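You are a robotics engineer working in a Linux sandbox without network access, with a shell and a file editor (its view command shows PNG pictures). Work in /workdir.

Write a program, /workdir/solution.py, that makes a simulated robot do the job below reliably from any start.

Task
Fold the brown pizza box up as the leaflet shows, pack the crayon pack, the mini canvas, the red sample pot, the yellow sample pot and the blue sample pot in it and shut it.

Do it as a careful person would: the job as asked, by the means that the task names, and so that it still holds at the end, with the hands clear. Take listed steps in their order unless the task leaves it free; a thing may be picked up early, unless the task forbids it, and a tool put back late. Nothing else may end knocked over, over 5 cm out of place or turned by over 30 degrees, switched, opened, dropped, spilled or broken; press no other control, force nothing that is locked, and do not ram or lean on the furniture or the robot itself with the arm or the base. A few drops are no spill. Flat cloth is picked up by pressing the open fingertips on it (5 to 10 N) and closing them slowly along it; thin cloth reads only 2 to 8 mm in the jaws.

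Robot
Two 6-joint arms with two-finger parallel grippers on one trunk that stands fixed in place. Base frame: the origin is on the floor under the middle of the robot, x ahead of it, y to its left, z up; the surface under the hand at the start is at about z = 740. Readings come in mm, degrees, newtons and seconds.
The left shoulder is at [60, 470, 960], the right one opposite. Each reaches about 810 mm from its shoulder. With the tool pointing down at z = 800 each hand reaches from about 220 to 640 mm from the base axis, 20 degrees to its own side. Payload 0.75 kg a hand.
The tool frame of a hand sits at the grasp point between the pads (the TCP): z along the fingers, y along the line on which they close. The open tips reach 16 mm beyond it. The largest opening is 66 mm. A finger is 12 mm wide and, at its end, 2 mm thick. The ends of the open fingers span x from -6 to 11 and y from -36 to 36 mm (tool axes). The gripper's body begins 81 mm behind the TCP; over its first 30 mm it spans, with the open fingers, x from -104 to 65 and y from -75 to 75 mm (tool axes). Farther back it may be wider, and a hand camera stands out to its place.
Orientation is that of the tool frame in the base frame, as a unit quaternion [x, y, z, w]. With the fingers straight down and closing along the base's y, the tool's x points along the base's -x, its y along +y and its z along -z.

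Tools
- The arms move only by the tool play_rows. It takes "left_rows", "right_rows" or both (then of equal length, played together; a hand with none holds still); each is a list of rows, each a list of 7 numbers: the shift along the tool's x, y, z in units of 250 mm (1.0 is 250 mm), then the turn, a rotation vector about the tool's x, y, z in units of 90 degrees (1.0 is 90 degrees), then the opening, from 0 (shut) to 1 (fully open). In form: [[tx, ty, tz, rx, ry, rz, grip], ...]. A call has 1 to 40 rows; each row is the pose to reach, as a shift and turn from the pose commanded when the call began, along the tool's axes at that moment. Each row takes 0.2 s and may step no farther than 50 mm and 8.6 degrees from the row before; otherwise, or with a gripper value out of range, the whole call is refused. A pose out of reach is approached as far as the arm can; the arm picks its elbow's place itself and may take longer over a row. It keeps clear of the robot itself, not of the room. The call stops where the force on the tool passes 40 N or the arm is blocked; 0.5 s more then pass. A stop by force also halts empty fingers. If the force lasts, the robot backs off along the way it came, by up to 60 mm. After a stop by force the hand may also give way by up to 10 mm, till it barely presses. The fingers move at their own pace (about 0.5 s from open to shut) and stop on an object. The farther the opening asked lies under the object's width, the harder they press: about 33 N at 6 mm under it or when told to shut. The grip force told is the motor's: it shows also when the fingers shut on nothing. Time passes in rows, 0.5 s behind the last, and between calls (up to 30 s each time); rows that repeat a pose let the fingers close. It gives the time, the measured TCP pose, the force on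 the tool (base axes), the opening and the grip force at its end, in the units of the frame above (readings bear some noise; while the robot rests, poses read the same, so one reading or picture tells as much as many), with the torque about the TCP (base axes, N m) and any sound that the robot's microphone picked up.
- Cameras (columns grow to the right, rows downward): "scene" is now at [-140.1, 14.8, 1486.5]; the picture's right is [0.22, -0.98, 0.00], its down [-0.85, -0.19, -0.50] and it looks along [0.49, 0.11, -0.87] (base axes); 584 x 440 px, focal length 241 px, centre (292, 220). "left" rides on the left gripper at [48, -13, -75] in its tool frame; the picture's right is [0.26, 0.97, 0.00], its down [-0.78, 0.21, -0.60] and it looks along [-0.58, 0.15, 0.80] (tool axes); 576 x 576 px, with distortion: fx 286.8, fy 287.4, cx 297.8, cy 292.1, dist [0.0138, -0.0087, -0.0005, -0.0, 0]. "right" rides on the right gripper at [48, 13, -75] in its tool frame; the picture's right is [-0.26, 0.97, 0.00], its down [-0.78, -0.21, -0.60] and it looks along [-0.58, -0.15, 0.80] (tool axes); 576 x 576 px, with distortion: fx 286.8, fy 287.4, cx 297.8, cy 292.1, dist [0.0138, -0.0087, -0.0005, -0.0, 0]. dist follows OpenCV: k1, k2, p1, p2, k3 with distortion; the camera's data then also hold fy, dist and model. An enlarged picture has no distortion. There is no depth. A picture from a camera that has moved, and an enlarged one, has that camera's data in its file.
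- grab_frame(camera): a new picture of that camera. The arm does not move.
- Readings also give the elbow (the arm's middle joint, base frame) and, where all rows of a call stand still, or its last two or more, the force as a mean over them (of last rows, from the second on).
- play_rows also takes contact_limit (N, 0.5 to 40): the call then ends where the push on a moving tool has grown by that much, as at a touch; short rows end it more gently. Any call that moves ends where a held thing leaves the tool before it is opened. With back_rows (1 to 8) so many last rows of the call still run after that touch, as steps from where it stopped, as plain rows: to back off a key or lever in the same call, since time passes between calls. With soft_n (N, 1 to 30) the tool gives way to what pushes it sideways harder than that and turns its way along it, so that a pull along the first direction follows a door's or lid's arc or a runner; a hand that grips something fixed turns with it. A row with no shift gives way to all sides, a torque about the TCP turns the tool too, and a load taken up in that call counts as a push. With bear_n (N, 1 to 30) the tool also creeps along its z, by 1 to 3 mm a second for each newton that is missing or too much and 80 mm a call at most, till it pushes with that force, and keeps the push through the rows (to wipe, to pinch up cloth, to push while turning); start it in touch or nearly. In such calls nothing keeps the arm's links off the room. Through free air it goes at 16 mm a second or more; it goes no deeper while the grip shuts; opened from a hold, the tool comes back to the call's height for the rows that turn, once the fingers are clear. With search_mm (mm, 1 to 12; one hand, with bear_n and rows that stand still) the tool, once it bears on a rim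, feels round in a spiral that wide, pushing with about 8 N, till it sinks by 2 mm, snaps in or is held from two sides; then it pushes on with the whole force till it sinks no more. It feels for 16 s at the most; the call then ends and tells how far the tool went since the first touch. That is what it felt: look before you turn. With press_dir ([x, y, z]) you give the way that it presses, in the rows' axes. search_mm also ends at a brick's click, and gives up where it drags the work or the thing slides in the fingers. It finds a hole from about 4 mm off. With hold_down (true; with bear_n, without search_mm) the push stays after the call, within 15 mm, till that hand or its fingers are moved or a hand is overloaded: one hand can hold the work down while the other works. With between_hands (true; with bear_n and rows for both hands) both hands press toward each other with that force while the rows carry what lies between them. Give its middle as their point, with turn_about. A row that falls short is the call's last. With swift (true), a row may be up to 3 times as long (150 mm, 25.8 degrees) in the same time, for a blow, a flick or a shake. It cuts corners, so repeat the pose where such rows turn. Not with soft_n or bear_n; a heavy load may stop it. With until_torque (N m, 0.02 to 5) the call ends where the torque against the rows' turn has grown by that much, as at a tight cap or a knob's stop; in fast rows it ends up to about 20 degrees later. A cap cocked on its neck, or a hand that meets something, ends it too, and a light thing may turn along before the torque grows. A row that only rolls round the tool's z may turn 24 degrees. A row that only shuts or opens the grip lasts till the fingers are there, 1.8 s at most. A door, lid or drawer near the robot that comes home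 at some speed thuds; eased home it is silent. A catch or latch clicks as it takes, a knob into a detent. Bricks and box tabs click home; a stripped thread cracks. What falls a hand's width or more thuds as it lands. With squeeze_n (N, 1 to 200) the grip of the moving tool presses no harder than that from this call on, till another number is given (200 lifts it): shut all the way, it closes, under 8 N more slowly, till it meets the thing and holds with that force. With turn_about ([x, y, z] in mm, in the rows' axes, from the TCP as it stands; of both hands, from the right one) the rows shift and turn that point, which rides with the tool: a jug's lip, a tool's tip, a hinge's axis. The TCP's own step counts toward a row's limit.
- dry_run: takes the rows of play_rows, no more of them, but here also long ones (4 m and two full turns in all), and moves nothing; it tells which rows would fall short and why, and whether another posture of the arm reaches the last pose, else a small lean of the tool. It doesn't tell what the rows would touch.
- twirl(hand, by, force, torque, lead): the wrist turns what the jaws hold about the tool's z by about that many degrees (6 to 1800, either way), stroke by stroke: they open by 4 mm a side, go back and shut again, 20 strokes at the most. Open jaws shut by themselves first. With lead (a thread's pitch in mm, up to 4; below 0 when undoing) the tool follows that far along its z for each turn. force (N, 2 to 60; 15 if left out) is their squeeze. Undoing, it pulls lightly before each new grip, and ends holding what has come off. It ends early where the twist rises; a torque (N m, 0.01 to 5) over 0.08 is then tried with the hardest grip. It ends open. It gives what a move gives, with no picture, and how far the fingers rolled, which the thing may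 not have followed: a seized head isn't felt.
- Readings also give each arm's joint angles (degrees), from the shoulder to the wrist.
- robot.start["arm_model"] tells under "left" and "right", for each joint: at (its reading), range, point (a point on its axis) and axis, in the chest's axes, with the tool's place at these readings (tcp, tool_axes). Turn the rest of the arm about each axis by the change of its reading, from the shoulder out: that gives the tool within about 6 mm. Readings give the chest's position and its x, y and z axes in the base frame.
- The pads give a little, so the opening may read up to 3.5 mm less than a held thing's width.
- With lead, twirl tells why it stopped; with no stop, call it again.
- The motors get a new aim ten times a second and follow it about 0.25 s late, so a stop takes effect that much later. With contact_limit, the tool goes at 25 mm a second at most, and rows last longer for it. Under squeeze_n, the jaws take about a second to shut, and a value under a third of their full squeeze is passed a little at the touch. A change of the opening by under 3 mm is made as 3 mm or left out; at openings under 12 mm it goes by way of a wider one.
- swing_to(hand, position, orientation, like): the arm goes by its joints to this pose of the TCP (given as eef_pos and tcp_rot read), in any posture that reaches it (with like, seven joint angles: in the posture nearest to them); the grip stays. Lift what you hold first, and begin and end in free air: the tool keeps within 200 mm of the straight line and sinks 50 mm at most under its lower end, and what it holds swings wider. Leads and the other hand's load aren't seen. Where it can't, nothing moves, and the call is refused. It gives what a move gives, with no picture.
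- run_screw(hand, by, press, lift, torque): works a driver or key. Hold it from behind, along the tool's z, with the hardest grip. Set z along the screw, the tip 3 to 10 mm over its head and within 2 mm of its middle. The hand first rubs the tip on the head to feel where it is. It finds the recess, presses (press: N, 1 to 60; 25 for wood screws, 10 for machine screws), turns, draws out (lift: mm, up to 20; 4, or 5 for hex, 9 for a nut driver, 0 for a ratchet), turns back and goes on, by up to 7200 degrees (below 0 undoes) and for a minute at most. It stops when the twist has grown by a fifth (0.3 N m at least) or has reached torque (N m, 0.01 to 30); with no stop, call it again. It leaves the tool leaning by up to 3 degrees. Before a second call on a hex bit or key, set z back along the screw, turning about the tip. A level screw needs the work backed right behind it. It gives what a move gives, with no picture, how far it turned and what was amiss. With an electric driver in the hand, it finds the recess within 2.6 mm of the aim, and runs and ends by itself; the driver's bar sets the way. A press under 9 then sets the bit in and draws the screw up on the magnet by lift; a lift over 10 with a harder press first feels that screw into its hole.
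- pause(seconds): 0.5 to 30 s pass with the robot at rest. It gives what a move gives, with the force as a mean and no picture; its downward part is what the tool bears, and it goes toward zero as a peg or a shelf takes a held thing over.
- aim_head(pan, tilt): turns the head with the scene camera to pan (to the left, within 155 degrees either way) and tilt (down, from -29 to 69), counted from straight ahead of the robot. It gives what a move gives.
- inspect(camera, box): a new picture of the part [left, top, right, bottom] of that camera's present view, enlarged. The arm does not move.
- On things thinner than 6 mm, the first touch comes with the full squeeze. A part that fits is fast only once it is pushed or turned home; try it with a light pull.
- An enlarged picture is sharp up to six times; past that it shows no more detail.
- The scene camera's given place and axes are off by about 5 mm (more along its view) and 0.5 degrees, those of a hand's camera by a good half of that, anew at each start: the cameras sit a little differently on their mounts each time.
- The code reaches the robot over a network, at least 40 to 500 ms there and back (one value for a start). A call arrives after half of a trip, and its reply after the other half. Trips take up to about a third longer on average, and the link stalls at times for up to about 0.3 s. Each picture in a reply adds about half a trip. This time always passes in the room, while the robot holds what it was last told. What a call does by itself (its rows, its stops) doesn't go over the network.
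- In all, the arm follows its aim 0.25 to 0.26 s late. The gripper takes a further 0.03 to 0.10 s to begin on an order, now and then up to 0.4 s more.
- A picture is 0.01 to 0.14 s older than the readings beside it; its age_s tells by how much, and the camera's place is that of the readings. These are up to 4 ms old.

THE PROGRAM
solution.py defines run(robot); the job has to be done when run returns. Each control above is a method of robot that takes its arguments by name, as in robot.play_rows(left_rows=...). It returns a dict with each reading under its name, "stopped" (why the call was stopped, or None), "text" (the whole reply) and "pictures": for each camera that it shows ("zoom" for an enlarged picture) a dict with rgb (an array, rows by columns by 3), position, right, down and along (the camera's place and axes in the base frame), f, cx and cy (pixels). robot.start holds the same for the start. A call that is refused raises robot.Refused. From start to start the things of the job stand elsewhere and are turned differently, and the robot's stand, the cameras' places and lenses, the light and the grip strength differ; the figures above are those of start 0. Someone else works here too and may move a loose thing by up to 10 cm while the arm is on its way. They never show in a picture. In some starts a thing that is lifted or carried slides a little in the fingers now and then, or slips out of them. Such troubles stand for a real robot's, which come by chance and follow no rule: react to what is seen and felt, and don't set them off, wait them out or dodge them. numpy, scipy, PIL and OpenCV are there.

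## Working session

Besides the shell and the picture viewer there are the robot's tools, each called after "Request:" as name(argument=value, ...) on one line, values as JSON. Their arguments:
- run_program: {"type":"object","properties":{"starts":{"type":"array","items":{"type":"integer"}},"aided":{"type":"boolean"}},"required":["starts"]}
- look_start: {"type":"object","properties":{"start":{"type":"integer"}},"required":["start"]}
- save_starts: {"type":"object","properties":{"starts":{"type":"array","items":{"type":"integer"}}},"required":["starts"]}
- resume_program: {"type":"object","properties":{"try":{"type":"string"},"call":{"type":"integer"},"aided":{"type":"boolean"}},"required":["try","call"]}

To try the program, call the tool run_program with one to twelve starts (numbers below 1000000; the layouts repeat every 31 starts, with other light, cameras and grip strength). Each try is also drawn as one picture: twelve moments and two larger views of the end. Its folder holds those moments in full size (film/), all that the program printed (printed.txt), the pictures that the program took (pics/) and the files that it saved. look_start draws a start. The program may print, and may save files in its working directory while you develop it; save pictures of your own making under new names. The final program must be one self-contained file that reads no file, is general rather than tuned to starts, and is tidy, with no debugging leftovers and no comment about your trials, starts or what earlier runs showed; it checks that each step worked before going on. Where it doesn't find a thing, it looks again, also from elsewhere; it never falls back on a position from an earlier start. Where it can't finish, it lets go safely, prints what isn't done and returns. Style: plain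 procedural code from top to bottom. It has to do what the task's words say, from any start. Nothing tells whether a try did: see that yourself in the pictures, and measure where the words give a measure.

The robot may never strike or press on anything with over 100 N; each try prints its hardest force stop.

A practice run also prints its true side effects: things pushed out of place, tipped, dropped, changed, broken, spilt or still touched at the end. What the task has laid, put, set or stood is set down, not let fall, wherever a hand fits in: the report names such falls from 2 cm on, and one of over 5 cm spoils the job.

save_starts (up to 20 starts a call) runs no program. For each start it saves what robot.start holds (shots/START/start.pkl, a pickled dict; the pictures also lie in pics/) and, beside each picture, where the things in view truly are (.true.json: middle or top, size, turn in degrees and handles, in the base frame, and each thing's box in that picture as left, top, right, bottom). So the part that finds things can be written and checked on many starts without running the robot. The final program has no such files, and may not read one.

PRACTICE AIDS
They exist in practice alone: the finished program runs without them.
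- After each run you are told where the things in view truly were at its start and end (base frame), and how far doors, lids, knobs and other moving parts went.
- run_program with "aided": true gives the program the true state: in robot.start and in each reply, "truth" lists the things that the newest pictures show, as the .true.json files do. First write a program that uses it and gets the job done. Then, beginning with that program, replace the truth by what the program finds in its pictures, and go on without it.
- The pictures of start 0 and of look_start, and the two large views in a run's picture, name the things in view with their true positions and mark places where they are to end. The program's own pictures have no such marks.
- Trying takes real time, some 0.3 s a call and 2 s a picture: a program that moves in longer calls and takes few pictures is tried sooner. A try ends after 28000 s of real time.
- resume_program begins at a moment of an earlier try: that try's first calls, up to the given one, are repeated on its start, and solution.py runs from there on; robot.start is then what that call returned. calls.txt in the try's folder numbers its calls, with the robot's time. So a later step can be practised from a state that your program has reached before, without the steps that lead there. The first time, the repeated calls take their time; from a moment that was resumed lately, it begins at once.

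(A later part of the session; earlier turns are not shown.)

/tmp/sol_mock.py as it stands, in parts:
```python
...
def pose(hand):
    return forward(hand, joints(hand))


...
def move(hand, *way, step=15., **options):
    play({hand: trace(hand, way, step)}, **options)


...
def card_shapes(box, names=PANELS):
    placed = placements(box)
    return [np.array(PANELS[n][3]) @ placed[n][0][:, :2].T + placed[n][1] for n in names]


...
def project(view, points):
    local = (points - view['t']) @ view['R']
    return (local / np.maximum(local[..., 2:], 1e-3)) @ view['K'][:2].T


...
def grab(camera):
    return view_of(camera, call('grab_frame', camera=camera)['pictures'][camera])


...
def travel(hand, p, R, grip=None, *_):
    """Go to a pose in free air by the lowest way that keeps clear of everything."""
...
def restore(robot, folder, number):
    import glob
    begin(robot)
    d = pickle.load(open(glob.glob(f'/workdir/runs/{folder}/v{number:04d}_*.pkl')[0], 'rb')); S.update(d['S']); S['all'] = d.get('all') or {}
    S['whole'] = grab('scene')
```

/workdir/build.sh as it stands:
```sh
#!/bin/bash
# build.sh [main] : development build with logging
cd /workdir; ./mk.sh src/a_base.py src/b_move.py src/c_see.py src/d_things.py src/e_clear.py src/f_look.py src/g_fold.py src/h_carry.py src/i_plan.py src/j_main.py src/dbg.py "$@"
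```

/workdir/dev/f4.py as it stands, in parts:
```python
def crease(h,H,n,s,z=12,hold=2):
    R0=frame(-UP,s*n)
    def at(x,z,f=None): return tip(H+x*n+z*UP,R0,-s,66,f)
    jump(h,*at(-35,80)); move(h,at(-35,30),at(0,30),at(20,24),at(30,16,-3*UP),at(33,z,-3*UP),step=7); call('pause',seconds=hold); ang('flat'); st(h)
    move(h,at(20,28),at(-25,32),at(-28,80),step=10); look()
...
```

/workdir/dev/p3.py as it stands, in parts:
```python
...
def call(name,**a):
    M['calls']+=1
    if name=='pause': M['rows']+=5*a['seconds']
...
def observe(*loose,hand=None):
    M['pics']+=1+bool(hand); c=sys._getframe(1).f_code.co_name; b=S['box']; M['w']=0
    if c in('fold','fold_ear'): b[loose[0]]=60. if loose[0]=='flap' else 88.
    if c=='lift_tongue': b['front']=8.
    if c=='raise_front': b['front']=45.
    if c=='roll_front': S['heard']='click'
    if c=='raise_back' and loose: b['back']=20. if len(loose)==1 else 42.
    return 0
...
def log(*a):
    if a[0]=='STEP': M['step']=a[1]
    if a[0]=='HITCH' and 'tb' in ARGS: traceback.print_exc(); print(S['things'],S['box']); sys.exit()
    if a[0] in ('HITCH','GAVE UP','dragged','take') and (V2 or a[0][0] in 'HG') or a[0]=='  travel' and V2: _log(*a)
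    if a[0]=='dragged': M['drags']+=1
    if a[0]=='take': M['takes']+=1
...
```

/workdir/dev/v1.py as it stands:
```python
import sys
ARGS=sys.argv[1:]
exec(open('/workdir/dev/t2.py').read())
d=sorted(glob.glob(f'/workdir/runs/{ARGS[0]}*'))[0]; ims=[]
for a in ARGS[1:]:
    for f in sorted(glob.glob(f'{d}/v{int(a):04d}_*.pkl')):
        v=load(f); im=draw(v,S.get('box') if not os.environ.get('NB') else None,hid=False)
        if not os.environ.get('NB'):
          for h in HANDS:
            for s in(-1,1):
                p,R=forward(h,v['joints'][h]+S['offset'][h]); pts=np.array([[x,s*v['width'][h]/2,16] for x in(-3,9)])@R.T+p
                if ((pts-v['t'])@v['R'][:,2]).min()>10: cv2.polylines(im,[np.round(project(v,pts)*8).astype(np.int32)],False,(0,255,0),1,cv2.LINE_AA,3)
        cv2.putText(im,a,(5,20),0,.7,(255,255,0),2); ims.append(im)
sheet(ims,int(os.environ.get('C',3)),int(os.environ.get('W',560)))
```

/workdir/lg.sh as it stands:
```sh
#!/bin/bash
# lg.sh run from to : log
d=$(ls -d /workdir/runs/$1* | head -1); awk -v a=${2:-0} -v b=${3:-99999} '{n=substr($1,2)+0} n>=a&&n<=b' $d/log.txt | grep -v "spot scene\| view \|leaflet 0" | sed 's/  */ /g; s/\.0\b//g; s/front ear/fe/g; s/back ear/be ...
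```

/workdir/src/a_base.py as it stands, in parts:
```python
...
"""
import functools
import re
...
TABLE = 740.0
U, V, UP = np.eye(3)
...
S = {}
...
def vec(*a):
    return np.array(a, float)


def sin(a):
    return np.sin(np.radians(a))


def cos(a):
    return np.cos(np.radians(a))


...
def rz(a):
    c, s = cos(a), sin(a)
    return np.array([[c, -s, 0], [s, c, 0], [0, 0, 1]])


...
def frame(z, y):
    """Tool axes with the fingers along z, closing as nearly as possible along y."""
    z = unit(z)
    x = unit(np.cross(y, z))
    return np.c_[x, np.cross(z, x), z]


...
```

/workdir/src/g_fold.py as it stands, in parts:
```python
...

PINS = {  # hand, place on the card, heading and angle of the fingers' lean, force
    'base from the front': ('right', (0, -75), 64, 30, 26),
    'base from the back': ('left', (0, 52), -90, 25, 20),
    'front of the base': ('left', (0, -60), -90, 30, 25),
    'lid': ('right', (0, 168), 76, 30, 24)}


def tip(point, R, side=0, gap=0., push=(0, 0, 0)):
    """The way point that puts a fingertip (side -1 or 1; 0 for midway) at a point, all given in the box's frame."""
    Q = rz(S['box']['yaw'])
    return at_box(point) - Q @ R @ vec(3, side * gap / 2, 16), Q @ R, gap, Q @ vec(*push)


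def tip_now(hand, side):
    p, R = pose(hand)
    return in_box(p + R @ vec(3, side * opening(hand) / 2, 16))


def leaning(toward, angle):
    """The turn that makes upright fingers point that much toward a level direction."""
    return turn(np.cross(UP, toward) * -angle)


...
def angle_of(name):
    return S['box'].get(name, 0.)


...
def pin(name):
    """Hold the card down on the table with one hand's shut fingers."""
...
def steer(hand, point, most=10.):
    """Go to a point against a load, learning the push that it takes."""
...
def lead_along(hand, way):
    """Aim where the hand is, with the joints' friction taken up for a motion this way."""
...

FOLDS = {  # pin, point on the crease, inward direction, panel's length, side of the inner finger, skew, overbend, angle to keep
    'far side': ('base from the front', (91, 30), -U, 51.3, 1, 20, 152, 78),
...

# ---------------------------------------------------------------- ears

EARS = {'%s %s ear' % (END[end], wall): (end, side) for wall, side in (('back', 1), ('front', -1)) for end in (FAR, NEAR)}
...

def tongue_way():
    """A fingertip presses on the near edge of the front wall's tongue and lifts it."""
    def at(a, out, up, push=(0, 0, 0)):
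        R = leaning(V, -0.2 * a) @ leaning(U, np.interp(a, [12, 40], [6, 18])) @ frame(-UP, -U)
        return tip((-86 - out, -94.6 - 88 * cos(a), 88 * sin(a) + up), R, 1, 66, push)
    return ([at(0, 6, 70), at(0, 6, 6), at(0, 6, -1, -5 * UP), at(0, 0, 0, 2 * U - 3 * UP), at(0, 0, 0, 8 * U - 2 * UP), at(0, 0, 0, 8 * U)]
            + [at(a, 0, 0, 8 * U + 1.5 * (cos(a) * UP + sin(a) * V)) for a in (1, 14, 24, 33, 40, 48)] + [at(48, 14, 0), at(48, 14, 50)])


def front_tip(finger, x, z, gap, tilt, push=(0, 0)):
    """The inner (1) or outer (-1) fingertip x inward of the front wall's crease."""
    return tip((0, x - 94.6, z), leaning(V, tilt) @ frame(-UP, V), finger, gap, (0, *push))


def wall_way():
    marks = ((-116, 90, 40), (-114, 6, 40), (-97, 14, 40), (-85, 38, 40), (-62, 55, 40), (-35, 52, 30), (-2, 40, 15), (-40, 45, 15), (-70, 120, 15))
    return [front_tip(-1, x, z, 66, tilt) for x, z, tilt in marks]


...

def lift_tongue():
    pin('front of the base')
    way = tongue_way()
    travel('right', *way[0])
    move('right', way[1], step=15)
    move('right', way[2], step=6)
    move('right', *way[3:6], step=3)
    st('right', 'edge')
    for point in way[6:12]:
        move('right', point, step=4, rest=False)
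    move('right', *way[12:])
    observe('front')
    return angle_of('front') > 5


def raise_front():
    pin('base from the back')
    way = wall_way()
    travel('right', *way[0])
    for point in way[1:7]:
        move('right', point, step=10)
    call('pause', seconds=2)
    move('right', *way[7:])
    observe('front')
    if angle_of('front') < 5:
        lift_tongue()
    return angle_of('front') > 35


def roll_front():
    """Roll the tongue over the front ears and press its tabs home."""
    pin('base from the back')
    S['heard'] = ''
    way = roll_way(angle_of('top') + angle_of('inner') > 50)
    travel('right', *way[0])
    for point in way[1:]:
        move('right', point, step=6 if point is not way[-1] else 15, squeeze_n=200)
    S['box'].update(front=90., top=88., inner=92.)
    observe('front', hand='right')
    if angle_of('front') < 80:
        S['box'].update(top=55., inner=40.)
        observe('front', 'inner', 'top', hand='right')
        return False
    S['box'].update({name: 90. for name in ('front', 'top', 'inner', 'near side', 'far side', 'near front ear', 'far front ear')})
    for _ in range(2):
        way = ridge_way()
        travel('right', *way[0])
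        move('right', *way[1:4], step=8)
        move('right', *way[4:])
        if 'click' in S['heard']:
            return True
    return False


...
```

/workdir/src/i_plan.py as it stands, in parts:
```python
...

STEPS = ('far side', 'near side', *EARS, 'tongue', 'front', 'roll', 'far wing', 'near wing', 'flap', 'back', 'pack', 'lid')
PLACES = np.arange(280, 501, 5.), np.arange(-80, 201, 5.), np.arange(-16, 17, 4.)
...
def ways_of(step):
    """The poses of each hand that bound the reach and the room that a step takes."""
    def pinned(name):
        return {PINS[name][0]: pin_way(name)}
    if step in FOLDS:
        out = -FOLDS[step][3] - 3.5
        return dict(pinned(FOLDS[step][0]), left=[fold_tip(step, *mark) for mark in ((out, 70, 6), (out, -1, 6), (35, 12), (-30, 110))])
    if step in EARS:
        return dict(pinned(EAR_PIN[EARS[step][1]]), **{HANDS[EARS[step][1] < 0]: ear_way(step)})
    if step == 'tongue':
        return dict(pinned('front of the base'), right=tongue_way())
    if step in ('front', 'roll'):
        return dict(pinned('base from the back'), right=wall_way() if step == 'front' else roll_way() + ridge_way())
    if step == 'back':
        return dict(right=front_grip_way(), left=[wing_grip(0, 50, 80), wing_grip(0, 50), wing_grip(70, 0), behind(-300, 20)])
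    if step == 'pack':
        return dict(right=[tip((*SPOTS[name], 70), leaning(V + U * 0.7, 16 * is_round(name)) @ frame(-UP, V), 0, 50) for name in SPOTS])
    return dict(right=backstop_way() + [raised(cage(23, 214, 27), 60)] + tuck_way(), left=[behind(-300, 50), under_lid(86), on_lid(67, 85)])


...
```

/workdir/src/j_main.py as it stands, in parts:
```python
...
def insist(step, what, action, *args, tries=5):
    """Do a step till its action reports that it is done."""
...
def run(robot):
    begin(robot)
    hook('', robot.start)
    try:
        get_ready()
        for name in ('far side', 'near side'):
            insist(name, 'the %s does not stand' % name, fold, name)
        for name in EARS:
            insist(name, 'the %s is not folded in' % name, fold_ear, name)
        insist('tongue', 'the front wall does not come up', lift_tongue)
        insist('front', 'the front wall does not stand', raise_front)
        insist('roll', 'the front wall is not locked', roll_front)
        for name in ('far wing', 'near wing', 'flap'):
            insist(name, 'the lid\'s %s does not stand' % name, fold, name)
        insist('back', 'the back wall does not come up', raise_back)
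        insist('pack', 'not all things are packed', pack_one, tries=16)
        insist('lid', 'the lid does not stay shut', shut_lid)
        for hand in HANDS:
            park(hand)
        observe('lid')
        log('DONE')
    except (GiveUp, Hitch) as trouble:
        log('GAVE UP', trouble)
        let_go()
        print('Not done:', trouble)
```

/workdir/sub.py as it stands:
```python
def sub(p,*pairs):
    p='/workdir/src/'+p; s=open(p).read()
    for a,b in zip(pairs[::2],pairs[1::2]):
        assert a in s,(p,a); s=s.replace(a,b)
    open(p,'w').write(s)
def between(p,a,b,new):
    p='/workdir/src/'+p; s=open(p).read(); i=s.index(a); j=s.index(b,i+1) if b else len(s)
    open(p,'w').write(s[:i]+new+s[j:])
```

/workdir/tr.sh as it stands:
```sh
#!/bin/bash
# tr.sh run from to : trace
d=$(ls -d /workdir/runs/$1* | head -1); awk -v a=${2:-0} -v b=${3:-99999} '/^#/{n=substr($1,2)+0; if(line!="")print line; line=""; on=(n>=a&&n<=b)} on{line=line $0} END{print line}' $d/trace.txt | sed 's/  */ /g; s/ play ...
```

```bash
cd /workdir; cat > /tmp/e.py <<'EOF'
exec(open('/workdir/sub.py').read())
between('g_fold.py','PINS = {','def tip(','''PINS = {  # hand, place on the card, heading and angle of the fingers' lean, force
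    'near half of the base': ('right', (-45, -25), 70, 30, 26),
    'far half of the base': ('right', (38, -25), 80, 32, 26),
    'base from the front': ('right', (0, -75), 64, 30, 26),
    'base from the back': ('left', (0, 52), -90, 25, 22),
    'near half of the lid': ('right', (-10, 165), 70, 30, 24),
    'far half of the lid': ('right', (20, 165), 64, 36, 24)}


''')
between('g_fold.py','FOLDS = {','# ---------------------------------------------------------------- ears','''# A panel is first lifted in line with its pin, so that the card does not twist away, and then bent over where the
# hands are clear of each other. Both places are given on the crease.
Fold = collections.namedtuple('Fold', 'hand pin lift_at bend_at inward length inner_finger skew overbend least')
FOLDS = {
    'far side': Fold('left', 'near half of the base', (91, 10), (91, 65), -U, 51.3, 1, 24, 152, 78),
    'near side': Fold('left', 'far half of the base', (-91, 10), (-91, 70), U, 51.3, -1, 14, 152, 78),
    'tongue': Fold('right', 'base from the back', (0, -151.5), (0, -151.5), V, 49.5, 1, 0, 0, 0),
    'far wing': Fold('left', 'near half of the lid', (87.5, 210), (87.5, 275), -U, 44, 1, 22, 162, 86),
    'near wing': Fold('left', 'far half of the lid', (-87.5, 215), (-87.5, 280), U, 44, -1, 9, 162, 86),
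    'flap': Fold('left', 'far half of the lid', (15, 328.8), (0, 328.8), -V, 44.2, -1, 0, 105, 45)}


def fold_tip(f, at, x, z, lean=0., push=(0, 0)):
    """The outer fingertip x inward of a point on a panel's crease and z over the table; the push is inward and up."""
    R = leaning(f.inward, lean) @ leaning(-V, f.skew) @ frame(-UP, f.inner_finger * f.inward)
    return tip(vec(*at, z) + x * f.inward, R, -f.inner_finger, 66, push[0] * f.inward + push[1] * UP)


def lift_by_edge(f):
    """Feel along the table for a flat panel's edge, press on that and swing it up, so that it stays ajar."""
    Q, outer = rz(S['box']['yaw']), -f.inner_finger
    travel(f.hand, *fold_tip(f, f.lift_at, -f.length - 3.5, 70, 6))
    move(f.hand, *[fold_tip(f, f.lift_at, -f.length - 3.5, z, 6, (0, -down)) for z, down in ((12, 0), (4, 0), (-1, 4))], step=10)
    felt = [tip_now(f.hand, outer)]
    for _ in range(4):
        lead_along(f.hand, Q @ f.inward)
        move(f.hand, pose(f.hand) + (66, Q @ (9.5 * f.inward - 5 * UP)), step=3)
        felt.append(tip_now(f.hand, outer))
        if (felt[-1] - felt[-2]) @ f.inward < 0.6:
            break
    log('feel', *[vec((p - vec(*f.lift_at, 0)) @ f.inward + f.length, p[2]).round(1) for p in felt])
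    lead_along(f.hand, Q @ f.inward)
    R = Q.T @ pose(f.hand)[1]
    way = [tip(felt[-1], R, outer, 66, 7.5 * f.inward - 6 * UP)] * 2
    for a in (5, 14, 25, 37, 49, 60):
        push = 7.5 * (cos(a) * f.inward - sin(a) * UP) + 1.5 * (sin(a) * f.inward + cos(a) * UP)
        way.append(tip(felt[-1] + f.length * ((1 - cos(a)) * f.inward + sin(a) * UP), R, outer, 66, push))
    move(f.hand, *way, step=12)
    move(f.hand, *[fold_tip(f, f.lift_at, x, z, 6) for x, z in ((-0.6 * f.length, f.length + 6), (-f.length - 5, 70))])


def bend_way(f, start):
    """From outside a panel that stands ajar by this angle, in under its edge and over with it."""
    start, r = min(start, 50), f.length - (14 if f.overbend < 155 else 10)
    under = min(f.length * sin(start) + 1, 14)
    marks = [(-f.length - 6, 70, 6), (-f.length - 6, 14, 6), (-f.length - 6, f.length * sin(start) - under, 6, (0, -3 * (under < 14)))]
    for a in (start, start, *np.arange(start + 8, 51, 8)):
        push = 5 * cos(a), -5 * sin(a) - 2 * (a == start and under < 14)
        marks.append((-f.length * cos(a), f.length * sin(a) - under, 6, push))
    marks += [(-r * cos(a), r * sin(a) + 1, 0, (0, -3 * (a > 120))) for a in (70, 90, *np.linspace(min(115, f.overbend), f.overbend, 3))]
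    marks += [(min(0.6, -cos(f.overbend)) * r, 0.85 * r), (-25, r + 2), (-30, 110)]
    return [fold_tip(f, f.bend_at, *mark) for mark in marks]


def fold(name):
    """Raise a panel and bend it over so far that it springs back to where it should stand."""
    f = FOLDS[name]
    pin(f.pin)
    if angle_of(name) < 8:
        lift_by_edge(f)
        observe(name, hand=f.hand)
        if angle_of(name) < 4:
            return False
    if angle_of(name) > 0.7 * f.least:
        f = f._replace(overbend=min(f.overbend + 6, 166))
    way = bend_way(f, angle_of(name))
    travel(f.hand, *way[0])
    move(f.hand, way[1])
    move(f.hand, *way[2:-3], step=7)
    steer(f.hand, way[-4])
    call('pause', seconds=2)
    move(f.hand, *way[-3:], step=10)
    observe(name, hand=f.hand)
    return angle_of(name) >= f.least


''')
between('g_fold.py','def tongue_way','def front_tip','')
between('g_fold.py','def lift_tongue','def roll_front','''def raise_front():
    """Lift the end of the front wall's tongue, get a finger under it and stand the wall up."""
    def tongue_height():
        return card_shapes(S['box'], ['inner'])[0][:, 2].max() - TABLE
    pin('base from the back')
    if tongue_height() < 13:
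        lift_by_edge(FOLDS['tongue'])
        observe('front', 'inner', hand='right')
        if tongue_height() < 10:
            return False
    way = wall_way()
    travel('right', *way[0])
    for point in way[1:7]:
        move('right', point, step=10)
    call('pause', seconds=2)
    move('right', *way[7:])
    observe('front', 'inner', hand='right')
    return angle_of('front') > 35


''')
sub('a_base.py','import functools','import collections\nimport functools')
sub('i_plan.py',"*EARS, 'tongue', 'front'","*EARS, 'front'")
between('i_plan.py',"    if step in FOLDS:\n","    if step in EARS","""
    def lifting(f):
        return [fold_tip(f, f.lift_at, -f.length - 3.5, z, 6, (0, -down)) for z, down in ((70, 0), (-1, 5))]
    if step in FOLDS:
        way = bend_way(FOLDS[step], 0)
        return dict(pinned(FOLDS[step].pin), left=lifting(FOLDS[step]) + way[:3] + way[-4:])
""")
sub('i_plan.py',"""    if step == 'tongue':
        return dict(pinned('front of the base'), right=tongue_way())
""","","right=wall_way() if step","right=lifting(FOLDS['tongue']) + wall_way() if step")
sub('j_main.py',"""        insist('tongue', 'the front wall does not come up', lift_tongue)
""","","tries=5","tries=6")
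EOF
python3 /tmp/e.py; ./build.sh; python3 dev/p3.py 1 v; python3 dev/p3.py 15 4 8
```

```text
dragged (right left) [380.0 59.0 -8.0] [380.0 -50.0 -8.0] [380.0 -50.0 -8.0]
  travel left None 0 25 need -0.1 got 3.1
take crayon pack right height 0.0 width 50 tilt 0.0 to [348.3 -81.9 82.0]
take mini canvas right height 0.0 width 51 tilt 0.0 to [351.6 -7.6 82.0]
take red sample pot right height -0.0 width 34 tilt 12.0 to [425.6 -98.8 82.0]
take yellow sample pot right height 0.0 width 34 tilt 0.0 to [434.6 -49.6 82.0]
take blue sample pot right height 0.0 width 34 tilt 12.0 to [416.7 -4.7 82.0]
1 cpu 19 min 15.6 drags 1 takes 5 {}
15 cpu 19 min 17.1 drags 2 takes 7 {}
4 cpu 16 min 15.5 drags 1 takes 5 {}
8 cpu 22 min 16.8 drags 2 takes 7 {}
```

Request:
run_program(starts=[1,15,4], aided=true)

```text
start 1: the program ran to its end; ended at 551 s after 242 calls; force stops 0; side effects: none; picture: runs/078_start1/film.png
truly, at the start (base frame, mm): brown pizza box middle [380.0, 59.0, 741.0], turned -8.0 degrees; crayon pack middle [418.0, -220.0, 748.0], turned -6.0 degrees; brown pizza box inside top [380.0, 60.0, 742.0], turned -8.0 degrees; mini canvas middle [317.0, -277.0, 748.0], turned -21.0 degrees; red sample pot middle [566.0, -125.0, 749.0], turned -114.0 degrees; yellow sample pot middle [537.0, -236.0, 749.0], turned -144.0 degrees; blue sample pot middle [608.0, -263.0, 749.0], turned -45.0 degrees; brown pizza box front wall middle [362.0, -61.0, 741.0], turned to -0.0 degrees (shut 90.0, open 0.0); brown pizza box left side middle [264.0, 76.0, 741.0], turned to -0.0 degrees (shut 90.0, open 0.0); brown pizza box wall top middle [358.0, -89.0, 741.0], turned to -0.0 degrees (shut 90.0, open 0.0); brown pizza box left front ear middle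 [246.0, -44.0, 741.0], turned to -0.0 degrees (shut 90.0, open 0.0); brown pizza box right side middle [495.0, 42.0, 741.0], turned to 0.0 degrees (shut 90.0, open 0.0); brown pizza box inner wall middle [354.0, -116.0, 741.0], turned to -0.0 degrees (shut 90.0, open 0.0); brown pizza box back wall middle [397.0, 178.0, 741.0], turned to -0.0 degrees (shut 90.0, open 0.0); brown pizza box right front ear middle [477.0, -78.0, 741.0], turned to -0.0 degrees (shut 90.0, open 0.0); brown pizza box left back ear middle [282.0, 195.0, 741.0], turned to 0.0 degrees (shut 90.0, open 0.0)
truly, at the end (base frame, mm): brown pizza box middle [379.0, 60.0, 741.0], turned -8.0 degrees; crayon pack middle [418.0, -220.0, 748.0], turned -6.0 degrees; brown pizza box inside top [379.0, 62.0, 742.0], turned -8.0 degrees; mini canvas middle [317.0, -277.0, 748.0], turned -21.0 degrees; red sample pot middle [566.0, -125.0, 749.0], turned -114.0 degrees; yellow sample pot middle [537.0, -236.0, 749.0], turned -144.0 degrees; blue sample pot middle [608.0, -263.0, 749.0], turned -45.0 degrees; brown pizza box left back ear middle [326.0, 161.0, 769.0], turned to 89.2 degrees (shut 90.0, open 0.0); brown pizza box right back ear middle [456.0, 144.0, 769.0], turned to 88.5 degrees (shut 90.0, open 0.0); brown pizza box back wall middle [394.0, 180.0, 741.0], turned to 0.0 degrees (shut 90.0, open 0.0); brown pizza box left side middle [286.0, 73.0, 767.0], turned to 84.9 degrees (shut 90.0, open 0.0); brown pizza box right side middle [471.0, 48.0, 767.0], turned to 84.8 degrees (shut 90.0, open 0.0); brown pizza box inner wall middle [356.0, -114.0, 750.0], turned to 16.7 degrees (shut 90.0, open 0.0); brown pizza box wall top middle [359.0, -87.0, 741.0], turned to 1.8 degrees (shut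 90.0, open 0.0); brown pizza box front wall middle [363.0, -59.0, 741.0], turned to 0.3 degrees (shut 90.0, open 0.0); brown pizza box right front ear middle [430.0, -40.0, 769.0], turned to 89.5 degrees (shut 90.0, open 0.0)
truly, parts that move: brown pizza box front wall turns from 90 (shut) to 0 (open) degrees: -0 at the start, -0.1 to 12.3 on the way, 0.3 at the end; brown pizza box left side turns from 90 (shut) to 0 (open) degrees: -0 at the start, -0 to 146.5 on the way, 84.9 at the end; brown pizza box wall top turns from 90 (shut) to 0 (open) degrees: -0 at the start, -0.4 to 15.1 on the way, 1.8 at the end; brown pizza box left front ear turns from 90 (shut) to 0 (open) degrees: -0 at the start, -20.3 to 154.7 on the way, 89.5 at the end; brown pizza box right side turns from 90 (shut) to 0 (open) degrees: 0 at the start, 0 to 149.4 on the way, 84.8 at the end; brown pizza box inner wall turns from 90 (shut) to 0 (open) degrees: -0 at the start, -0 to 41.4 on the way, 16.7 at the end; brown pizza box back wall turns from 90 (shut) to 0 (open) degrees: -0 at the start, -0 to 0.2 on the way, 0 at the end; brown pizza box right front ear turns from 90 (shut) to 0 (open) degrees: -0 at the start, -27.7 to 155.7 on the way, 89.5 at the end
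Not done: the front wall does not stand

start 15: the program ran to its end; ended at 1053 s after 426 calls; force stops 0; side effects: none; picture: runs/078_start15/film.png
truly, at the start (base frame, mm): brown pizza box middle [365.0, 155.0, 741.0], turned 22.0 degrees; crayon pack middle [576.0, -143.0, 748.0], turned 129.0 degrees; brown pizza box inside top [364.0, 157.0, 742.0], turned 22.0 degrees; mini canvas middle [443.0, -193.0, 748.0], turned 126.0 degrees; red sample pot middle [389.0, -282.0, 749.0], turned -45.0 degrees; yellow sample pot middle [623.0, -243.0, 749.0], turned 155.0 degrees; blue sample pot middle [326.0, -141.0, 749.0], turned -154.0 degrees; brown pizza box front wall middle [410.0, 44.0, 741.0], turned to -0.0 degrees (shut 90.0, open 0.0); brown pizza box left front ear middle [302.0, -1.0, 741.0], turned to -0.0 degrees (shut 90.0, open 0.0); brown pizza box left side middle [256.0, 111.0, 741.0], turned to 0.0 degrees (shut 90.0, open 0.0); brown pizza box wall top middle [421.0, 17.0, 741.0], turned to -0.0 degrees (shut 90.0, open 0.0); brown pizza box inner wall middle [432.0, -9.0, 741.0], turned to -0.0 degrees (shut 90.0, open 0.0); brown pizza box right front ear middle [519.0, 87.0, 741.0], turned to -0.0 degrees (shut 90.0, open 0.0); brown pizza box right side middle [473.0, 200.0, 741.0], turned to -0.0 degrees (shut 90.0, open 0.0); brown pizza box back wall middle [319.0, 267.0, 741.0], turned to -0.0 degrees (shut 90.0, open 0.0); brown pizza box left back ear middle [212.0, 223.0, 741.0], turned to 0.0 degrees (shut 90.0, open 0.0)
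truly, at the end (base frame, mm): brown pizza box middle [387.0, -38.0, 741.0], turned 5.0 degrees; crayon pack middle [576.0, -143.0, 748.0], turned 129.0 degrees; brown pizza box inside top [387.0, -37.0, 742.0], turned 5.0 degrees; mini canvas middle [552.0, -280.0, 748.0], turned 110.0 degrees; red sample pot middle [323.0, -302.0, 749.0], turned -45.0 degrees; yellow sample pot middle [623.0, -243.0, 749.0], turned 155.0 degrees; blue sample pot middle [240.0, -302.0, 749.0], turned 162.0 degrees; brown pizza box right back ear middle [446.0, 59.0, 770.0], turned to 89.7 degrees (shut 90.0, open 0.0); brown pizza box left back ear middle [314.0, 49.0, 770.0], turned to 89.3 degrees (shut 90.0, open 0.0); brown pizza box back wall middle [378.0, 82.0, 741.0], turned to 0.0 degrees (shut 90.0, open 0.0); brown pizza box right side middle [481.0, -31.0, 767.0], turned to 83.9 degrees (shut 90.0, open 0.0); brown pizza box left side middle [294.0, -46.0, 767.0], turned to 83.8 degrees (shut 90.0, open 0.0); brown pizza box right front ear middle [459.0, -124.0, 770.0], turned to 91.6 degrees (shut 90.0, open 0.0); brown pizza box left front ear middle [330.0, -135.0, 770.0], turned to 90.0 degrees (shut 90.0, open 0.0); brown pizza box inner wall middle [397.0, -155.0, 745.0], turned to 32.6 degrees (shut 90.0, open 0.0); brown pizza box front wall middle [397.0, -159.0, 743.0], turned to 3.9 degrees (shut 90.0, open 0.0)
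truly, parts that move: brown pizza box front wall turns from 90 (shut) to 0 (open) degrees: -0 at the start, -0.4 to 18.5 on the way, 3.9 at the end; brown pizza box left front ear turns from 90 (shut) to 0 (open) degrees: -0 at the start, -25.1 to 154.7 on the way, 90 at the end; brown pizza box left side turns from 90 (shut) to 0 (open) degrees: 0 at the start, 0 to 148.1 on the way, 83.8 at the end; brown pizza box wall top turns from 90 (shut) to 0 (open) degrees: -0 at the start, -0.1 to 151.7 on the way, 147.8 at the end; brown pizza box inner wall turns from 90 (shut) to 0 (open) degrees: -0 at the start, -0 to 39.2 on the way, 32.6 at the end; brown pizza box right front ear turns from 90 (shut) to 0 (open) degrees: -0 at the start, -22.4 to 154.3 on the way, 91.6 at the end; brown pizza box right side turns from 90 (shut) to 0 (open) degrees: -0 at the start, -0 to 147.4 on the way, 83.9 at the end; brown pizza box back wall turns from 90 (shut) to 0 (open) degrees: -0 at the start, -0 to 0.2 on the way, 0 at the end
Not done: the front wall is not locked

start 4: the program ran to its end; ended at 355 s after 148 calls; force stops 0; side effects: none; picture: runs/078_start4/film.png
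truly, at the start (base frame, mm): brown pizza box middle [376.0, 114.0, 741.0], turned -10.0 degrees; crayon pack middle [544.0, -188.0, 748.0], turned -71.0 degrees; brown pizza box inside top [376.0, 115.0, 742.0], turned -10.0 degrees; mini canvas middle [254.0, -206.0, 748.0], turned 119.0 degrees; red sample pot middle [398.0, -209.0, 749.0], turned 78.0 degrees; yellow sample pot middle [680.0, -183.0, 749.0], turned 135.0 degrees; blue sample pot middle [554.0, -91.0, 749.0], turned -137.0 degrees; brown pizza box front wall middle [356.0, -5.0, 741.0], turned to -0.0 degrees (shut 90.0, open 0.0); brown pizza box wall top middle [351.0, -33.0, 741.0], turned to -0.0 degrees (shut 90.0, open 0.0); brown pizza box inner wall middle [346.0, -61.0, 741.0], turned to -0.0 degrees (shut 90.0, open 0.0); brown pizza box left front ear middle [241.0, 13.0, 741.0], turned to -0.0 degrees (shut 90.0, open 0.0); brown pizza box left side middle [260.0, 133.0, 741.0], turned to 0.0 degrees (shut 90.0, open 0.0); brown pizza box right front ear middle [471.0, -25.0, 741.0], turned to -0.0 degrees (shut 90.0, open 0.0); brown pizza box right side middle [491.0, 95.0, 741.0], turned to 0.0 degrees (shut 90.0, open 0.0); brown pizza box back wall middle [396.0, 233.0, 741.0], turned to -0.0 degrees (shut 90.0, open 0.0); brown pizza box left back ear middle [280.0, 251.0, 741.0], turned to 0.0 degrees (shut 90.0, open 0.0)
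truly, at the end (base frame, mm): brown pizza box middle [390.0, 74.0, 741.0], turned -5.0 degrees; crayon pack middle [544.0, -188.0, 748.0], turned -71.0 degrees; brown pizza box inside top [390.0, 75.0, 742.0], turned -5.0 degrees; mini canvas middle [254.0, -206.0, 748.0], turned 119.0 degrees; red sample pot middle [398.0, -209.0, 749.0], turned 78.0 degrees; blue sample pot middle [554.0, -91.0, 749.0], turned -137.0 degrees; brown pizza box right side middle [482.0, 65.0, 767.0], turned to 85.6 degrees (shut 90.0, open 0.0); brown pizza box right front ear middle [474.0, -56.0, 766.0], turned to -7.3 degrees (shut 90.0, open 0.0); brown pizza box front wall middle [378.0, -46.0, 741.0], turned to 0.0 degrees (shut 90.0, open 0.0); brown pizza box left side middle [273.0, 85.0, 741.0], turned to 0.0 degrees (shut 90.0, open 0.0); brown pizza box wall top middle [376.0, -74.0, 741.0], turned to -0.0 degrees (shut 90.0, open 0.0); brown pizza box inner wall middle [373.0, -102.0, 741.0], turned to -0.0 degrees (shut 90.0, open 0.0); brown pizza box right back ear middle [497.0, 184.0, 766.0], turned to -7.2 degrees (shut 90.0, open 0.0); brown pizza box left back ear middle [285.0, 205.0, 741.0], turned to 0.1 degrees (shut 90.0, open 0.0); brown pizza box back wall middle [401.0, 194.0, 741.0], turned to 0.0 degrees (shut 90.0, open 0.0); brown pizza box left front ear middle [262.0, -36.0, 741.0], turned to 0.0 degrees (shut 90.0, open 0.0)
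truly, parts that move: brown pizza box front wall turns from 90 (shut) to 0 (open) degrees: -0 at the start, -0 to -0 on the way, 0 at the end; brown pizza box wall top turns from 90 (shut) to 0 (open) degrees: -0 at the start, -0 to -0 on the way, -0 at the end; brown pizza box inner wall turns from 90 (shut) to 0 (open) degrees: -0 at the start, -0 to -0 on the way, -0 at the end; brown pizza box left front ear turns from 90 (shut) to 0 (open) degrees: -0 at the start, -0 to -0 on the way, 0 at the end; brown pizza box left side turns from 90 (shut) to 0 (open) degrees: 0 at the start, 0 to 0.1 on the way, 0 at the end; brown pizza box right front ear turns from 90 (shut) to 0 (open) degrees: -0 at the start, -22.9 to -0 on the way, -7.3 at the end; brown pizza box right side turns from 90 (shut) to 0 (open) degrees: 0 at the start, 0 to 147.7 on the way, 85.6 at the end; brown pizza box back wall turns from 90 (shut) to 0 (open) degrees: -0 at the start, -0 to 0.1 on the way, 0 at the end
Not done: the near side does not stand
```

```bash
cd /workdir; X="plan\|pin " ./lg.sh 078_start4 42 999 | cut -c1-170 | head -60; echo; X="plan\|pin " ./lg.sh 078_start1/ 42 999 | grep -v "see .*\]$" | cut -c1-170
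```

```text
#42 115s room (210.5 -328) [565.1 170.9 -0.5]
#44 115s STEP far side
#46 132s see [371.2 115.2 -9.5] 1 [-4.8 1.2 0.5]
#48 136s see [371.4 115.7 -9.5] 1 [-4.6 1.7 0.5]
#52 147s feel [-2.3 1.3] [-0.9 1.5] [-0.9 1.6]
#56 151s see [370.6 115.8 -9.2] 0.99 [-4.4 0.8 -0.2] {far side=(26.2 26.5)}
#66 174s see [369.9 115.4 -9] 0.96 [-4.1 1.4 -0] {far side=(85.9 86.1)}
#74 201s see [369.4 115.2 -9] 0.99 [-4.6 1.2 0]
#77 208s see [382.3 81.6 -6.5] 1 [-4.7 1.6 0.5]
#79 212s see [383.5 75.9 -4.9] 1 [-4.5 0.9 0.1]
#81 215s see [383.4 75.5 -4.8] 1 [-4.6 1.5 0.2]
#81 215s dragged (right left) [369.4 115.2 -9] [385 75 -4] [383.4 75.5 -4.8]
#82 215s STEP near side
#87 232s see [383.5 75.5 -4.8] 0.97 [-4.5 1.5 0.2]
#89 236s see [384 76.6 -4.8] 0.97 [-4 1.6 0.2]
#93 246s feel [-3.4 1.1] [0.9 1.3] [1.1 1.3]
#97 251s see [384 76.1 -4.9] 1 [-4 1.1 0.1] {near side=(0.72 0)}
#98 251s STEP near side
#99 251s see [383.9 76.1 -4.9] 1 [-4.1 1.1 0.1]
#103 266s feel [-3.9 1.3] [0.9 1.2] [1.3 1.1]
#107 270s see [384.2 76 -4.9] 1 [-4.8 1 0.1] {near side=(0.42 0)}
#108 270s STEP near side
#109 270s see [384 76.1 -5] 1 [-5 1.1 0]
#113 285s feel [-5.1 1.4] [1 1.4] [1.5 1.3]
#117 290s see [384.7 75.8 -5.1] 0.97 [-4.3 0.8 -0.1] {near side=(0.26 0)}
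#118 290s STEP near side
#119 290s see [384.5 76 -5.2] 1 [-4.5 1 -0.2]
#123 304s feel [-4.6 1.3] [1 1.5] [1.5 1.2]
#127 309s see [384.9 75.6 -5.3] 1 [-4.1 0.6 -0.3] {near side=(0.69 0)}
#128 309s STEP near side
#129 309s see [384.9 75.8 -5.3] 1 [-4.1 0.8 -0.3]
#133 323s feel [-4.5 1.1] [1 1.4] [1.5 1.2]
#137 328s see [385.1 75.6 -5.4] 0.99 [-4.9 0.6 -0.4] {near side=(0.53 0)}
#138 328s STEP near side
#139 328s see [385.1 75.7 -5.4] 1 [-4.9 1.7 -0.4]
#143 342s feel [-4.1 1.3] [0.8 1.5] [1.1 1.1]
#147 347s see [385.3 75.6 -5.5] 0.99 [-4.7 1.6 -0.5] {near side=(0.34 0)}
#147 347s GAVE UP the near side does not stand
awk: fatal: cannot open file `/workdir/runs/078_start1/calls.txt/log.txt' for reading: Not a directory
```

```bash
cd /workdir; sed -i 's|ls -d /workdir/runs/$1\* . head -1|ls -d /workdir/runs/$1 /workdir/runs/$1* 2>/dev/null \| head -1|' lg.sh tr.sh; cat lg.sh | head -3 | cut -c1-150; ./tr.sh 078_start4 89 106 | cut -c1-170;  ./tr.sh 078_start4 48 55 | cut -c1-170; echo; X="plan\|pin " ./lg.sh 078_start1 42 999 | grep -v "see .*\]$" | cut -c1-170
```

```text
#!/bin/bash
# lg.sh run from to : log
d=$(ls -d /workdir/runs/$1 /workdir/runs/$1* 2>/dev/null | head -1); awk -v a=${2:-0} -v b=${3:-99999} '{n=substr($1,2)+0} n>=a&&n<=b' $d/log.txt | gr
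#90 travel l tip [-113.3 14.6 75.7] err [-0.4 1.7 2.9] F [-2.1 2.4 -0.8] g 65.9
#91 lift_by_edge l tip [-112.9 13.3 3.8] err [-0 0.4 2.1] F [-3.6 3.8 10] g 65.9
#92 lift_by_edge l tip [-108.6 15.8 4] err [4.3 2.4 0.2] F [-7 2.2 3.5] g 65.9
#93 lift_by_edge l tip [-108.4 16.2 3.8] err [0.2 0.5 -0.2] F [-10.6 -0.5 5.5] g 65.9
#94 lift_by_edge l tip [-78.9 21 45.4] err [3.8 4.7 -2.8] F [-0.4 -0.2 -0.8] g 65.9
#95 lift_by_edge l tip [-113.8 13.1 72.3] err [0.6 0.2 -0.5] F [1.2 -2 -0.6] g 65.9
#100 travel l tip [-112.6 12.8 74] err [0.3 -0.1 1.2] F [0 0 1.2] g 65.9
#101 lift_by_edge l tip [-113.3 13.7 4] err [-0.4 0.8 2.3] F [-3.7 3.1 9.5] g 65.9
#102 lift_by_edge l tip [-108.6 16.1 3.9] err [4.7 2.3 -0.1] F [-6.1 -0.4 -0.3] g 65.9
#103 lift_by_edge l tip [-108.2 16.6 3.7] err [0.5 0.6 -0.2] F [-10.2 -1.6 2.3] g 65.9
#104 lift_by_edge {x=389} l tip [-79.2 20.6 45.5] err [3.3 3.9 -2.6] F [-0.1 -0.3 -0.4] g 65.9
#105 lift_by_edge l tip [-114.5 12.5 72.6] err [-0.1 -0.4 -0.2] F [0.9 -1.3 -0.7] g 65.9

#49 travel l tip [112.7 12 74.8] err [-0.1 -0.8 2.6] F [-5.3 2 -0.2] g 65.9
#50 lift_by_edge {yaw=-9} l tip [112.2 12.4 3.6] err [-0.7 -0.3 2.3] F [-3.5 1.7 7.5] g 65
#51 lift_by_edge l tip [110.3 12.7 3.8] err [-1.8 0.3 0.2] F [5.3 1.6 1.7] g 65.9
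#52 lift_by_edge l tip [110.3 12.8 3.8] err [0 0.1 -0] F [11.2 -0.4 3.7] g 65.9
#53 lift_by_edge {far side=58.2 x=375 y=115} l tip [85.7 13.5 47.8] err [1.1 0.7 -0.4] F [10.5 -1.2 4.7] g 65.9
#54 lift_by_edge {far side=26.5} l tip [113.1 12.9 74.1] err [-1.2 0.1 1.9] F [-5.4 2.1 -0.6] g 65.9


#42 108s room (224.5 -328) [640.4 92 0]
#44 108s STEP far side
#54 140s feel [-3.5 2.5] [-1 2.6] [0.4 2.5] [1.6 3] [2.5 2.6]
#58 145s see [378.9 65.7 -6.4] 0.88 [1.9 4.7 0.6] {far side=(24.7 27.3)}
#68 166s see [378.1 65.7 -6.2] 0.88 [2.1 4.7 0.8] {far side=(85.6 86.6)}
#69 166s STEP near side
#80 197s feel [-5.5 -3.3] [1.1 -3.5] [1.4 -3.5]
#84 202s see [378.3 65.1 -6.4] 0.97 [2.3 4.1 0.6] {near side=(26.4 28.8)}
#94 223s see [378.6 64.7 -6.6] 0.91 [2.6 4.7 0.4] {near side=(85.3 85.7)}
#95 223s STEP far be
#119 279s see [379.1 66.2 -6.5] 0.9 [2.1 4.2 0.5] { far side=(85.9 86) far be=(88.3 88.8)}
#120 279s STEP near be
#138 323s see [379.1 66.2 -6.5] 0.92 [2.1 4.2 0.5] {near side=(83.3 84.5) near be=(89.1 89.5)}
#139 323s STEP far fe
#163 384s see [380.5 63.8 -6.5] 0.95 [2.5 4.8 0.5] { far side=(86 84.9) far fe=(91.2 89.7)}
#164 384s STEP near fe
#182 425s see [380.8 63.9 -6.5] 0.96 [1.8 4.9 0.5] {near side=(83.3 85) near fe=(87.1 89.6)}
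#183 425s STEP front
#188 441s feel [-4.6 0.1] [-0.9 0.3] [-0.6 0.3]
#192 445s see [381 63.7 -6.5] 0.99 [2 3.7 0.5] {front=(0 0) inner=(0 2)}
#193 445s STEP front
#199 461s feel [-4 0] [-3.3 -0] [-0.7 -0.1] [-0.6 -0.1]
#203 466s see [381.1 64.3 -6.6] 0.96 [2.1 4.3 0.4] {front=(3.1 0.1) inner=(0 16.6)}
#204 466s STEP front
#205 466s see [381.1 64.2 -6.6] 0.97 [2.1 4.2 0.4] {inner=(0 16.6)}
#208 478s feel [-4.6 0.2] [-4.7 0]
#212 483s see [381.3 64.4 -6.6] 0.95 [2.3 4.4 0.4] {front=(2.9 0.3) inner=(2.2 16.7)}
#213 483s STEP front
#214 483s see [381.2 64.1 -6.6] 0.97 [2.2 4.1 0.4] {inner=(2.2 16.7)}
#217 496s feel [-5.6 0.2] [-5.3 0.2]
#221 500s see [381.2 64.2 -6.6] 0.95 [2.2 4.2 0.4] {front=(3.2 0.4) inner=(0 16.7)}
#222 500s STEP front
#223 500s see [381.2 64.1 -6.6] 0.97 [2.2 4.1 0.4] {inner=(0 16.7)}
#226 515s feel [-6.2 0.1] [-6.1 0.1]
#230 519s see [381.2 64.1 -6.6] 0.95 [2.2 4.1 0.4] {front=(3.1 0.1) inner=(0 16.7)}
#231 519s STEP front
#232 519s see [381.2 64.1 -6.6] 0.97 [2.2 5.1 0.4] {inner=(0 16.7)}
#237 536s feel [-4.8 0.3] [2.7 0.1] [4.7 0.1] [4.8 -0]
#241 540s see [381.4 64.3 -6.6] 0.95 [2.4 4.3 0.4] {front=(3.4 0.5) inner=(2.5 16.7)}
#241 540s GAVE UP the front wall does not stand
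```

```bash
cd /workdir; X="plan\|pin " ./lg.sh 078_start15 42 330 | grep -v "see .*\]$" | cut -c1-150 | tail -32; python3 dev/v1.py 078_start1 203
```

```text
#121 302s take red sample pot right height 0.04 width 32.7 tilt 0 to [334 -300 -58.2]
#125 310s put r err [-0.2 -0.4 0.8] tipz 5.3 F [0.3 0.3 0] g 32.7
#129 315s spot right red sample pot 0.89 [334.6 -300.6] 0
#143 347s dragged (right left) [370.4 105.7 10.6] [390 -40 4] [393.2 -37.3 5.1]
#144 347s STEP near side
#155 382s feel [-3.9 1.6] [0.5 1.7] [0.7 1.6]
#159 388s see [393.8 -36.3 5] 0.99 [7.8 2.7 -0] {near side=(0 3.3)}
#160 388s STEP near side
#165 404s feel [-3.2 1.5] [1 1.8] [1.2 1.8]
#169 409s see [394.4 -36.3 4.9] 0.85 [7.4 2.7 -0.1] {near side=(26.6 29.7)}
#179 432s see [394.7 -36.5 4.9] 0.89 [7.7 2.5 0.9] {near side=(87.2 87.1)}
#180 432s STEP far be
#204 499s see [395.4 -35.6 4.9] 0.87 [7.4 2.4 0.9] { far side=(84.7 85.4) far be=(87 90.2)}
#205 499s STEP near be
#223 545s see [395.3 -35.8 4.9] 0.91 [8.3 2.2 0.9] {near side=(85.4 85.3) near be=(86.3 89.8)}
#224 545s STEP far fe
#248 616s see [396.2 -38.5 4.9] 0.9 [8.2 2.5 0.9] { far side=(85.1 86.1) far fe=(87.2 91.9)}
#249 616s STEP near fe
#267 666s see [396 -37.9 4.9] 0.98 [8 3.1 0.9] {near side=(84.9 85.5) near fe=(88.1 90.3)}
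#268 666s STEP front
#273 688s feel [-3.5 -0.1] [-1 -0.5] [-0.8 -0.6]
#277 693s see [395.7 -37.8 4.9] 0.93 [7.7 2.2 0.9] {front=(1.99 -0) inner=(0 2.5)}
#278 693s STEP front
#282 708s feel [-4 -0.4] [-3.5 -0.6]
#286 713s see [395.8 -37.7 4.9] 0.95 [7.8 2.3 0.9] {front=(5.4 0.1) top=(0 6.2) inner=(3.3 11.7)}
#297 740s see [395.8 -37.6 4.9] 0.78 [7.8 2.4 0.9] {front=(52.2 5.6) top=(0 54) inner=(2.4 17.1)}
#298 740s STEP roll
#299 740s see [395.7 -37.4 4.9] 0.81 [7.7 2.6 0.9] {front=(52.2 5.6) top=(0 53.9) inner=(2.4 17.1)}
#323 794s see [395.7 -37.3 4.9] 0.69 [7.7 2.7 0.9] {front=(0 3.4) top=(87.9 50.5) inner=(91.9 16.7)}
#325 794s see [395.7 -37.5 4.9] 0.93 [7.7 2.5 0.9] {front=(0 3.4) top=(55 50.5) inner=(12.2 16.7)}
#326 794s STEP roll
#327 794s see [395.7 -37.3 4.9] 0.99 [7.7 2.7 0.9] {top=(56.6 50.5)}
```

```bash
cd /workdir; ls runs/078_start4/v008*; cat > dev/r.py <<'EOF'
def shot(hand, outer, tag):
    v = grab(hand); p, R = pose(hand); c = project(v, (p + R @ vec(3, outer * 33, 16))[None])[0]
    box = [int(c[0] - 48), int(c[1] - 48), int(c[0] + 48), int(c[1] + 48)]
    z = S['robot'].inspect(camera=hand, box=box)['pictures']['zoom']['rgb']
    cv2.imwrite(f'z_{tag}.png', np.asarray(z)[..., ::-1])
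def run(robot):
    restore(robot, '078_start4', 89)
    f = FOLDS['near side']; Q, outer = rz(S['box']['yaw']), -f.inner_finger
    travel(f.hand, *fold_tip(f, f.lift_at, -f.length - 3.5, 70, 6))
    for k, (lean, skew, N, slow) in enumerate(((6,14,7.5,1),(6,14,7.5,0),(3,14,7.5,0),(10,14,7.5,0),(6,4,7.5,0),(6,22,7.5,0),(6,14,11,0),(6,14,7.5,2))):
        f = f._replace(skew=skew)
        move(f.hand, *[fold_tip(f, f.lift_at, -f.length - 3.5, z, lean, (0, -down)) for z, down in ((12, 0), (4, 0), (-1, 4))], step=10)
        felt = [tip_now(f.hand, outer)]
        for _ in range(4):
            lead_along(f.hand, Q @ f.inward)
            move(f.hand, pose(f.hand) + (66, Q @ (9.5 * f.inward - 5 * UP)), step=3)
            felt.append(tip_now(f.hand, outer))
            if (felt[-1] - felt[-2]) @ f.inward < 0.6: break
        if k == 0: shot('left', outer, 'a')
        lead_along(f.hand, Q @ f.inward)
        R = Q.T @ pose(f.hand)[1]
        way = [tip(felt[-1], R, outer, 66, N * f.inward - 6 * UP)] * 2
        if slow: way += [tip(felt[-1], R, outer, 66, N * f.inward - d * UP) for d in (4, 2, 0, -1.5)]
        for a in ((2, 5, 9, 14) if slow else (5, 14)):
            push = N * (cos(a) * f.inward - sin(a) * UP) + 1.5 * (sin(a) * f.inward + cos(a) * UP)
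            way.append(tip(felt[-1] + f.length * ((1 - cos(a)) * f.inward + sin(a) * UP), R, outer, 66, push))
        out = []
        for w in ([[w] for w in way[1:]] if slow == 1 else [way]):
            move(f.hand, *w, step=12, rest=False)
            out.append(vec(S['all']['box left side']['now'], *(tip_now(f.hand, outer) - felt[-1])))
        if k == 0: shot('left', outer, 'b')
        log('VAR', lean, skew, N, slow, felt[-1], *out)
        move(f.hand, fold_tip(f, f.lift_at, -f.length - 6, 18, 6))
EOF
./build.sh dev/r.py
```

```text
runs/078_start4/v0081_zoom.pkl
runs/078_start4/v0082_zoom.pkl
runs/078_start4/v0087_zoom.pkl
runs/078_start4/v0089_zoom.pkl
```

Request:
resume_program(try="078_start4", call=88, aided=true)

```text
start 4: the program ran to its end; ended at 325 s after 61 calls; force stops 0; side effects: kit box is still touched; picture: runs/079_start4/film.png
truly, at the start (base frame, mm): brown pizza box middle [376.0, 114.0, 741.0], turned -10.0 degrees; crayon pack middle [544.0, -188.0, 748.0], turned -71.0 degrees; brown pizza box inside top [376.0, 115.0, 742.0], turned -10.0 degrees; mini canvas middle [254.0, -206.0, 748.0], turned 119.0 degrees; red sample pot middle [398.0, -209.0, 749.0], turned 78.0 degrees; yellow sample pot middle [680.0, -183.0, 749.0], turned 135.0 degrees; blue sample pot middle [554.0, -91.0, 749.0], turned -137.0 degrees; brown pizza box front wall middle [356.0, -5.0, 741.0], turned to -0.0 degrees (shut 90.0, open 0.0); brown pizza box wall top middle [351.0, -33.0, 741.0], turned to -0.0 degrees (shut 90.0, open 0.0); brown pizza box inner wall middle [346.0, -61.0, 741.0], turned to -0.0 degrees (shut 90.0, open 0.0); brown pizza box left front ear middle [241.0, 13.0, 741.0], turned to -0.0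 degrees (shut 90.0, open 0.0); brown pizza box left side middle [260.0, 133.0, 741.0], turned to 0.0 degrees (shut 90.0, open 0.0); brown pizza box right front ear middle [471.0, -25.0, 741.0], turned to -0.0 degrees (shut 90.0, open 0.0); brown pizza box right side middle [491.0, 95.0, 741.0], turned to 0.0 degrees (shut 90.0, open 0.0); brown pizza box back wall middle [396.0, 233.0, 741.0], turned to -0.0 degrees (shut 90.0, open 0.0); brown pizza box left back ear middle [280.0, 251.0, 741.0], turned to 0.0 degrees (shut 90.0, open 0.0)
truly, at the end (base frame, mm): brown pizza box middle [390.0, 74.0, 741.0], turned -6.0 degrees; crayon pack middle [544.0, -188.0, 748.0], turned -71.0 degrees; brown pizza box inside top [391.0, 75.0, 742.0], turned -6.0 degrees; mini canvas middle [254.0, -206.0, 748.0], turned 119.0 degrees; red sample pot middle [398.0, -209.0, 749.0], turned 78.0 degrees; yellow sample pot middle [680.0, -183.0, 749.0], turned 135.0 degrees; brown pizza box left side middle [274.0, 86.0, 741.0], turned to 0.0 degrees (shut 90.0, open 0.0); brown pizza box right side middle [483.0, 65.0, 767.0], turned to 85.7 degrees (shut 90.0, open 0.0); brown pizza box front wall middle [378.0, -46.0, 741.0], turned to 0.0 degrees (shut 90.0, open 0.0); brown pizza box right front ear middle [474.0, -56.0, 766.0], turned to -7.3 degrees (shut 90.0, open 0.0); brown pizza box left back ear middle [286.0, 205.0, 741.0], turned to 0.1 degrees (shut 90.0, open 0.0); brown pizza box wall top middle [375.0, -74.0, 741.0], turned to -0.0 degrees (shut 90.0, open 0.0); brown pizza box left front ear middle [262.0, -35.0, 741.0], turned to 0.0 degrees (shut 90.0, open 0.0); brown pizza box inner wall middle [373.0, -102.0, 741.0], turned to -0.0 degrees (shut 90.0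, open 0.0); brown pizza box back wall middle [403.0, 194.0, 741.0], turned to 0.1 degrees (shut 90.0, open 0.0); brown pizza box right back ear middle [498.0, 183.0, 766.0], turned to -7.2 degrees (shut 90.0, open 0.0)
truly, parts that move: brown pizza box front wall turns from 90 (shut) to 0 (open) degrees: -0 at the start, -0 to -0 on the way, 0 at the end; brown pizza box wall top turns from 90 (shut) to 0 (open) degrees: -0 at the start, -0 to -0 on the way, -0 at the end; brown pizza box inner wall turns from 90 (shut) to 0 (open) degrees: -0 at the start, -0 to -0 on the way, -0 at the end; brown pizza box left front ear turns from 90 (shut) to 0 (open) degrees: -0 at the start, -0 to -0 on the way, 0 at the end; brown pizza box left side turns from 90 (shut) to 0 (open) degrees: 0 at the start, 0 to 14.5 on the way, 0 at the end; brown pizza box right front ear turns from 90 (shut) to 0 (open) degrees: -0 at the start, -22.9 to -0 on the way, -7.3 at the end; brown pizza box right side turns from 90 (shut) to 0 (open) degrees: 0 at the start, 0 to 147.7 on the way, 85.7 at the end; brown pizza box back wall turns from 90 (shut) to 0 (open) degrees: -0 at the start, -0 to 0.1 on the way, 0.1 at the end
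```

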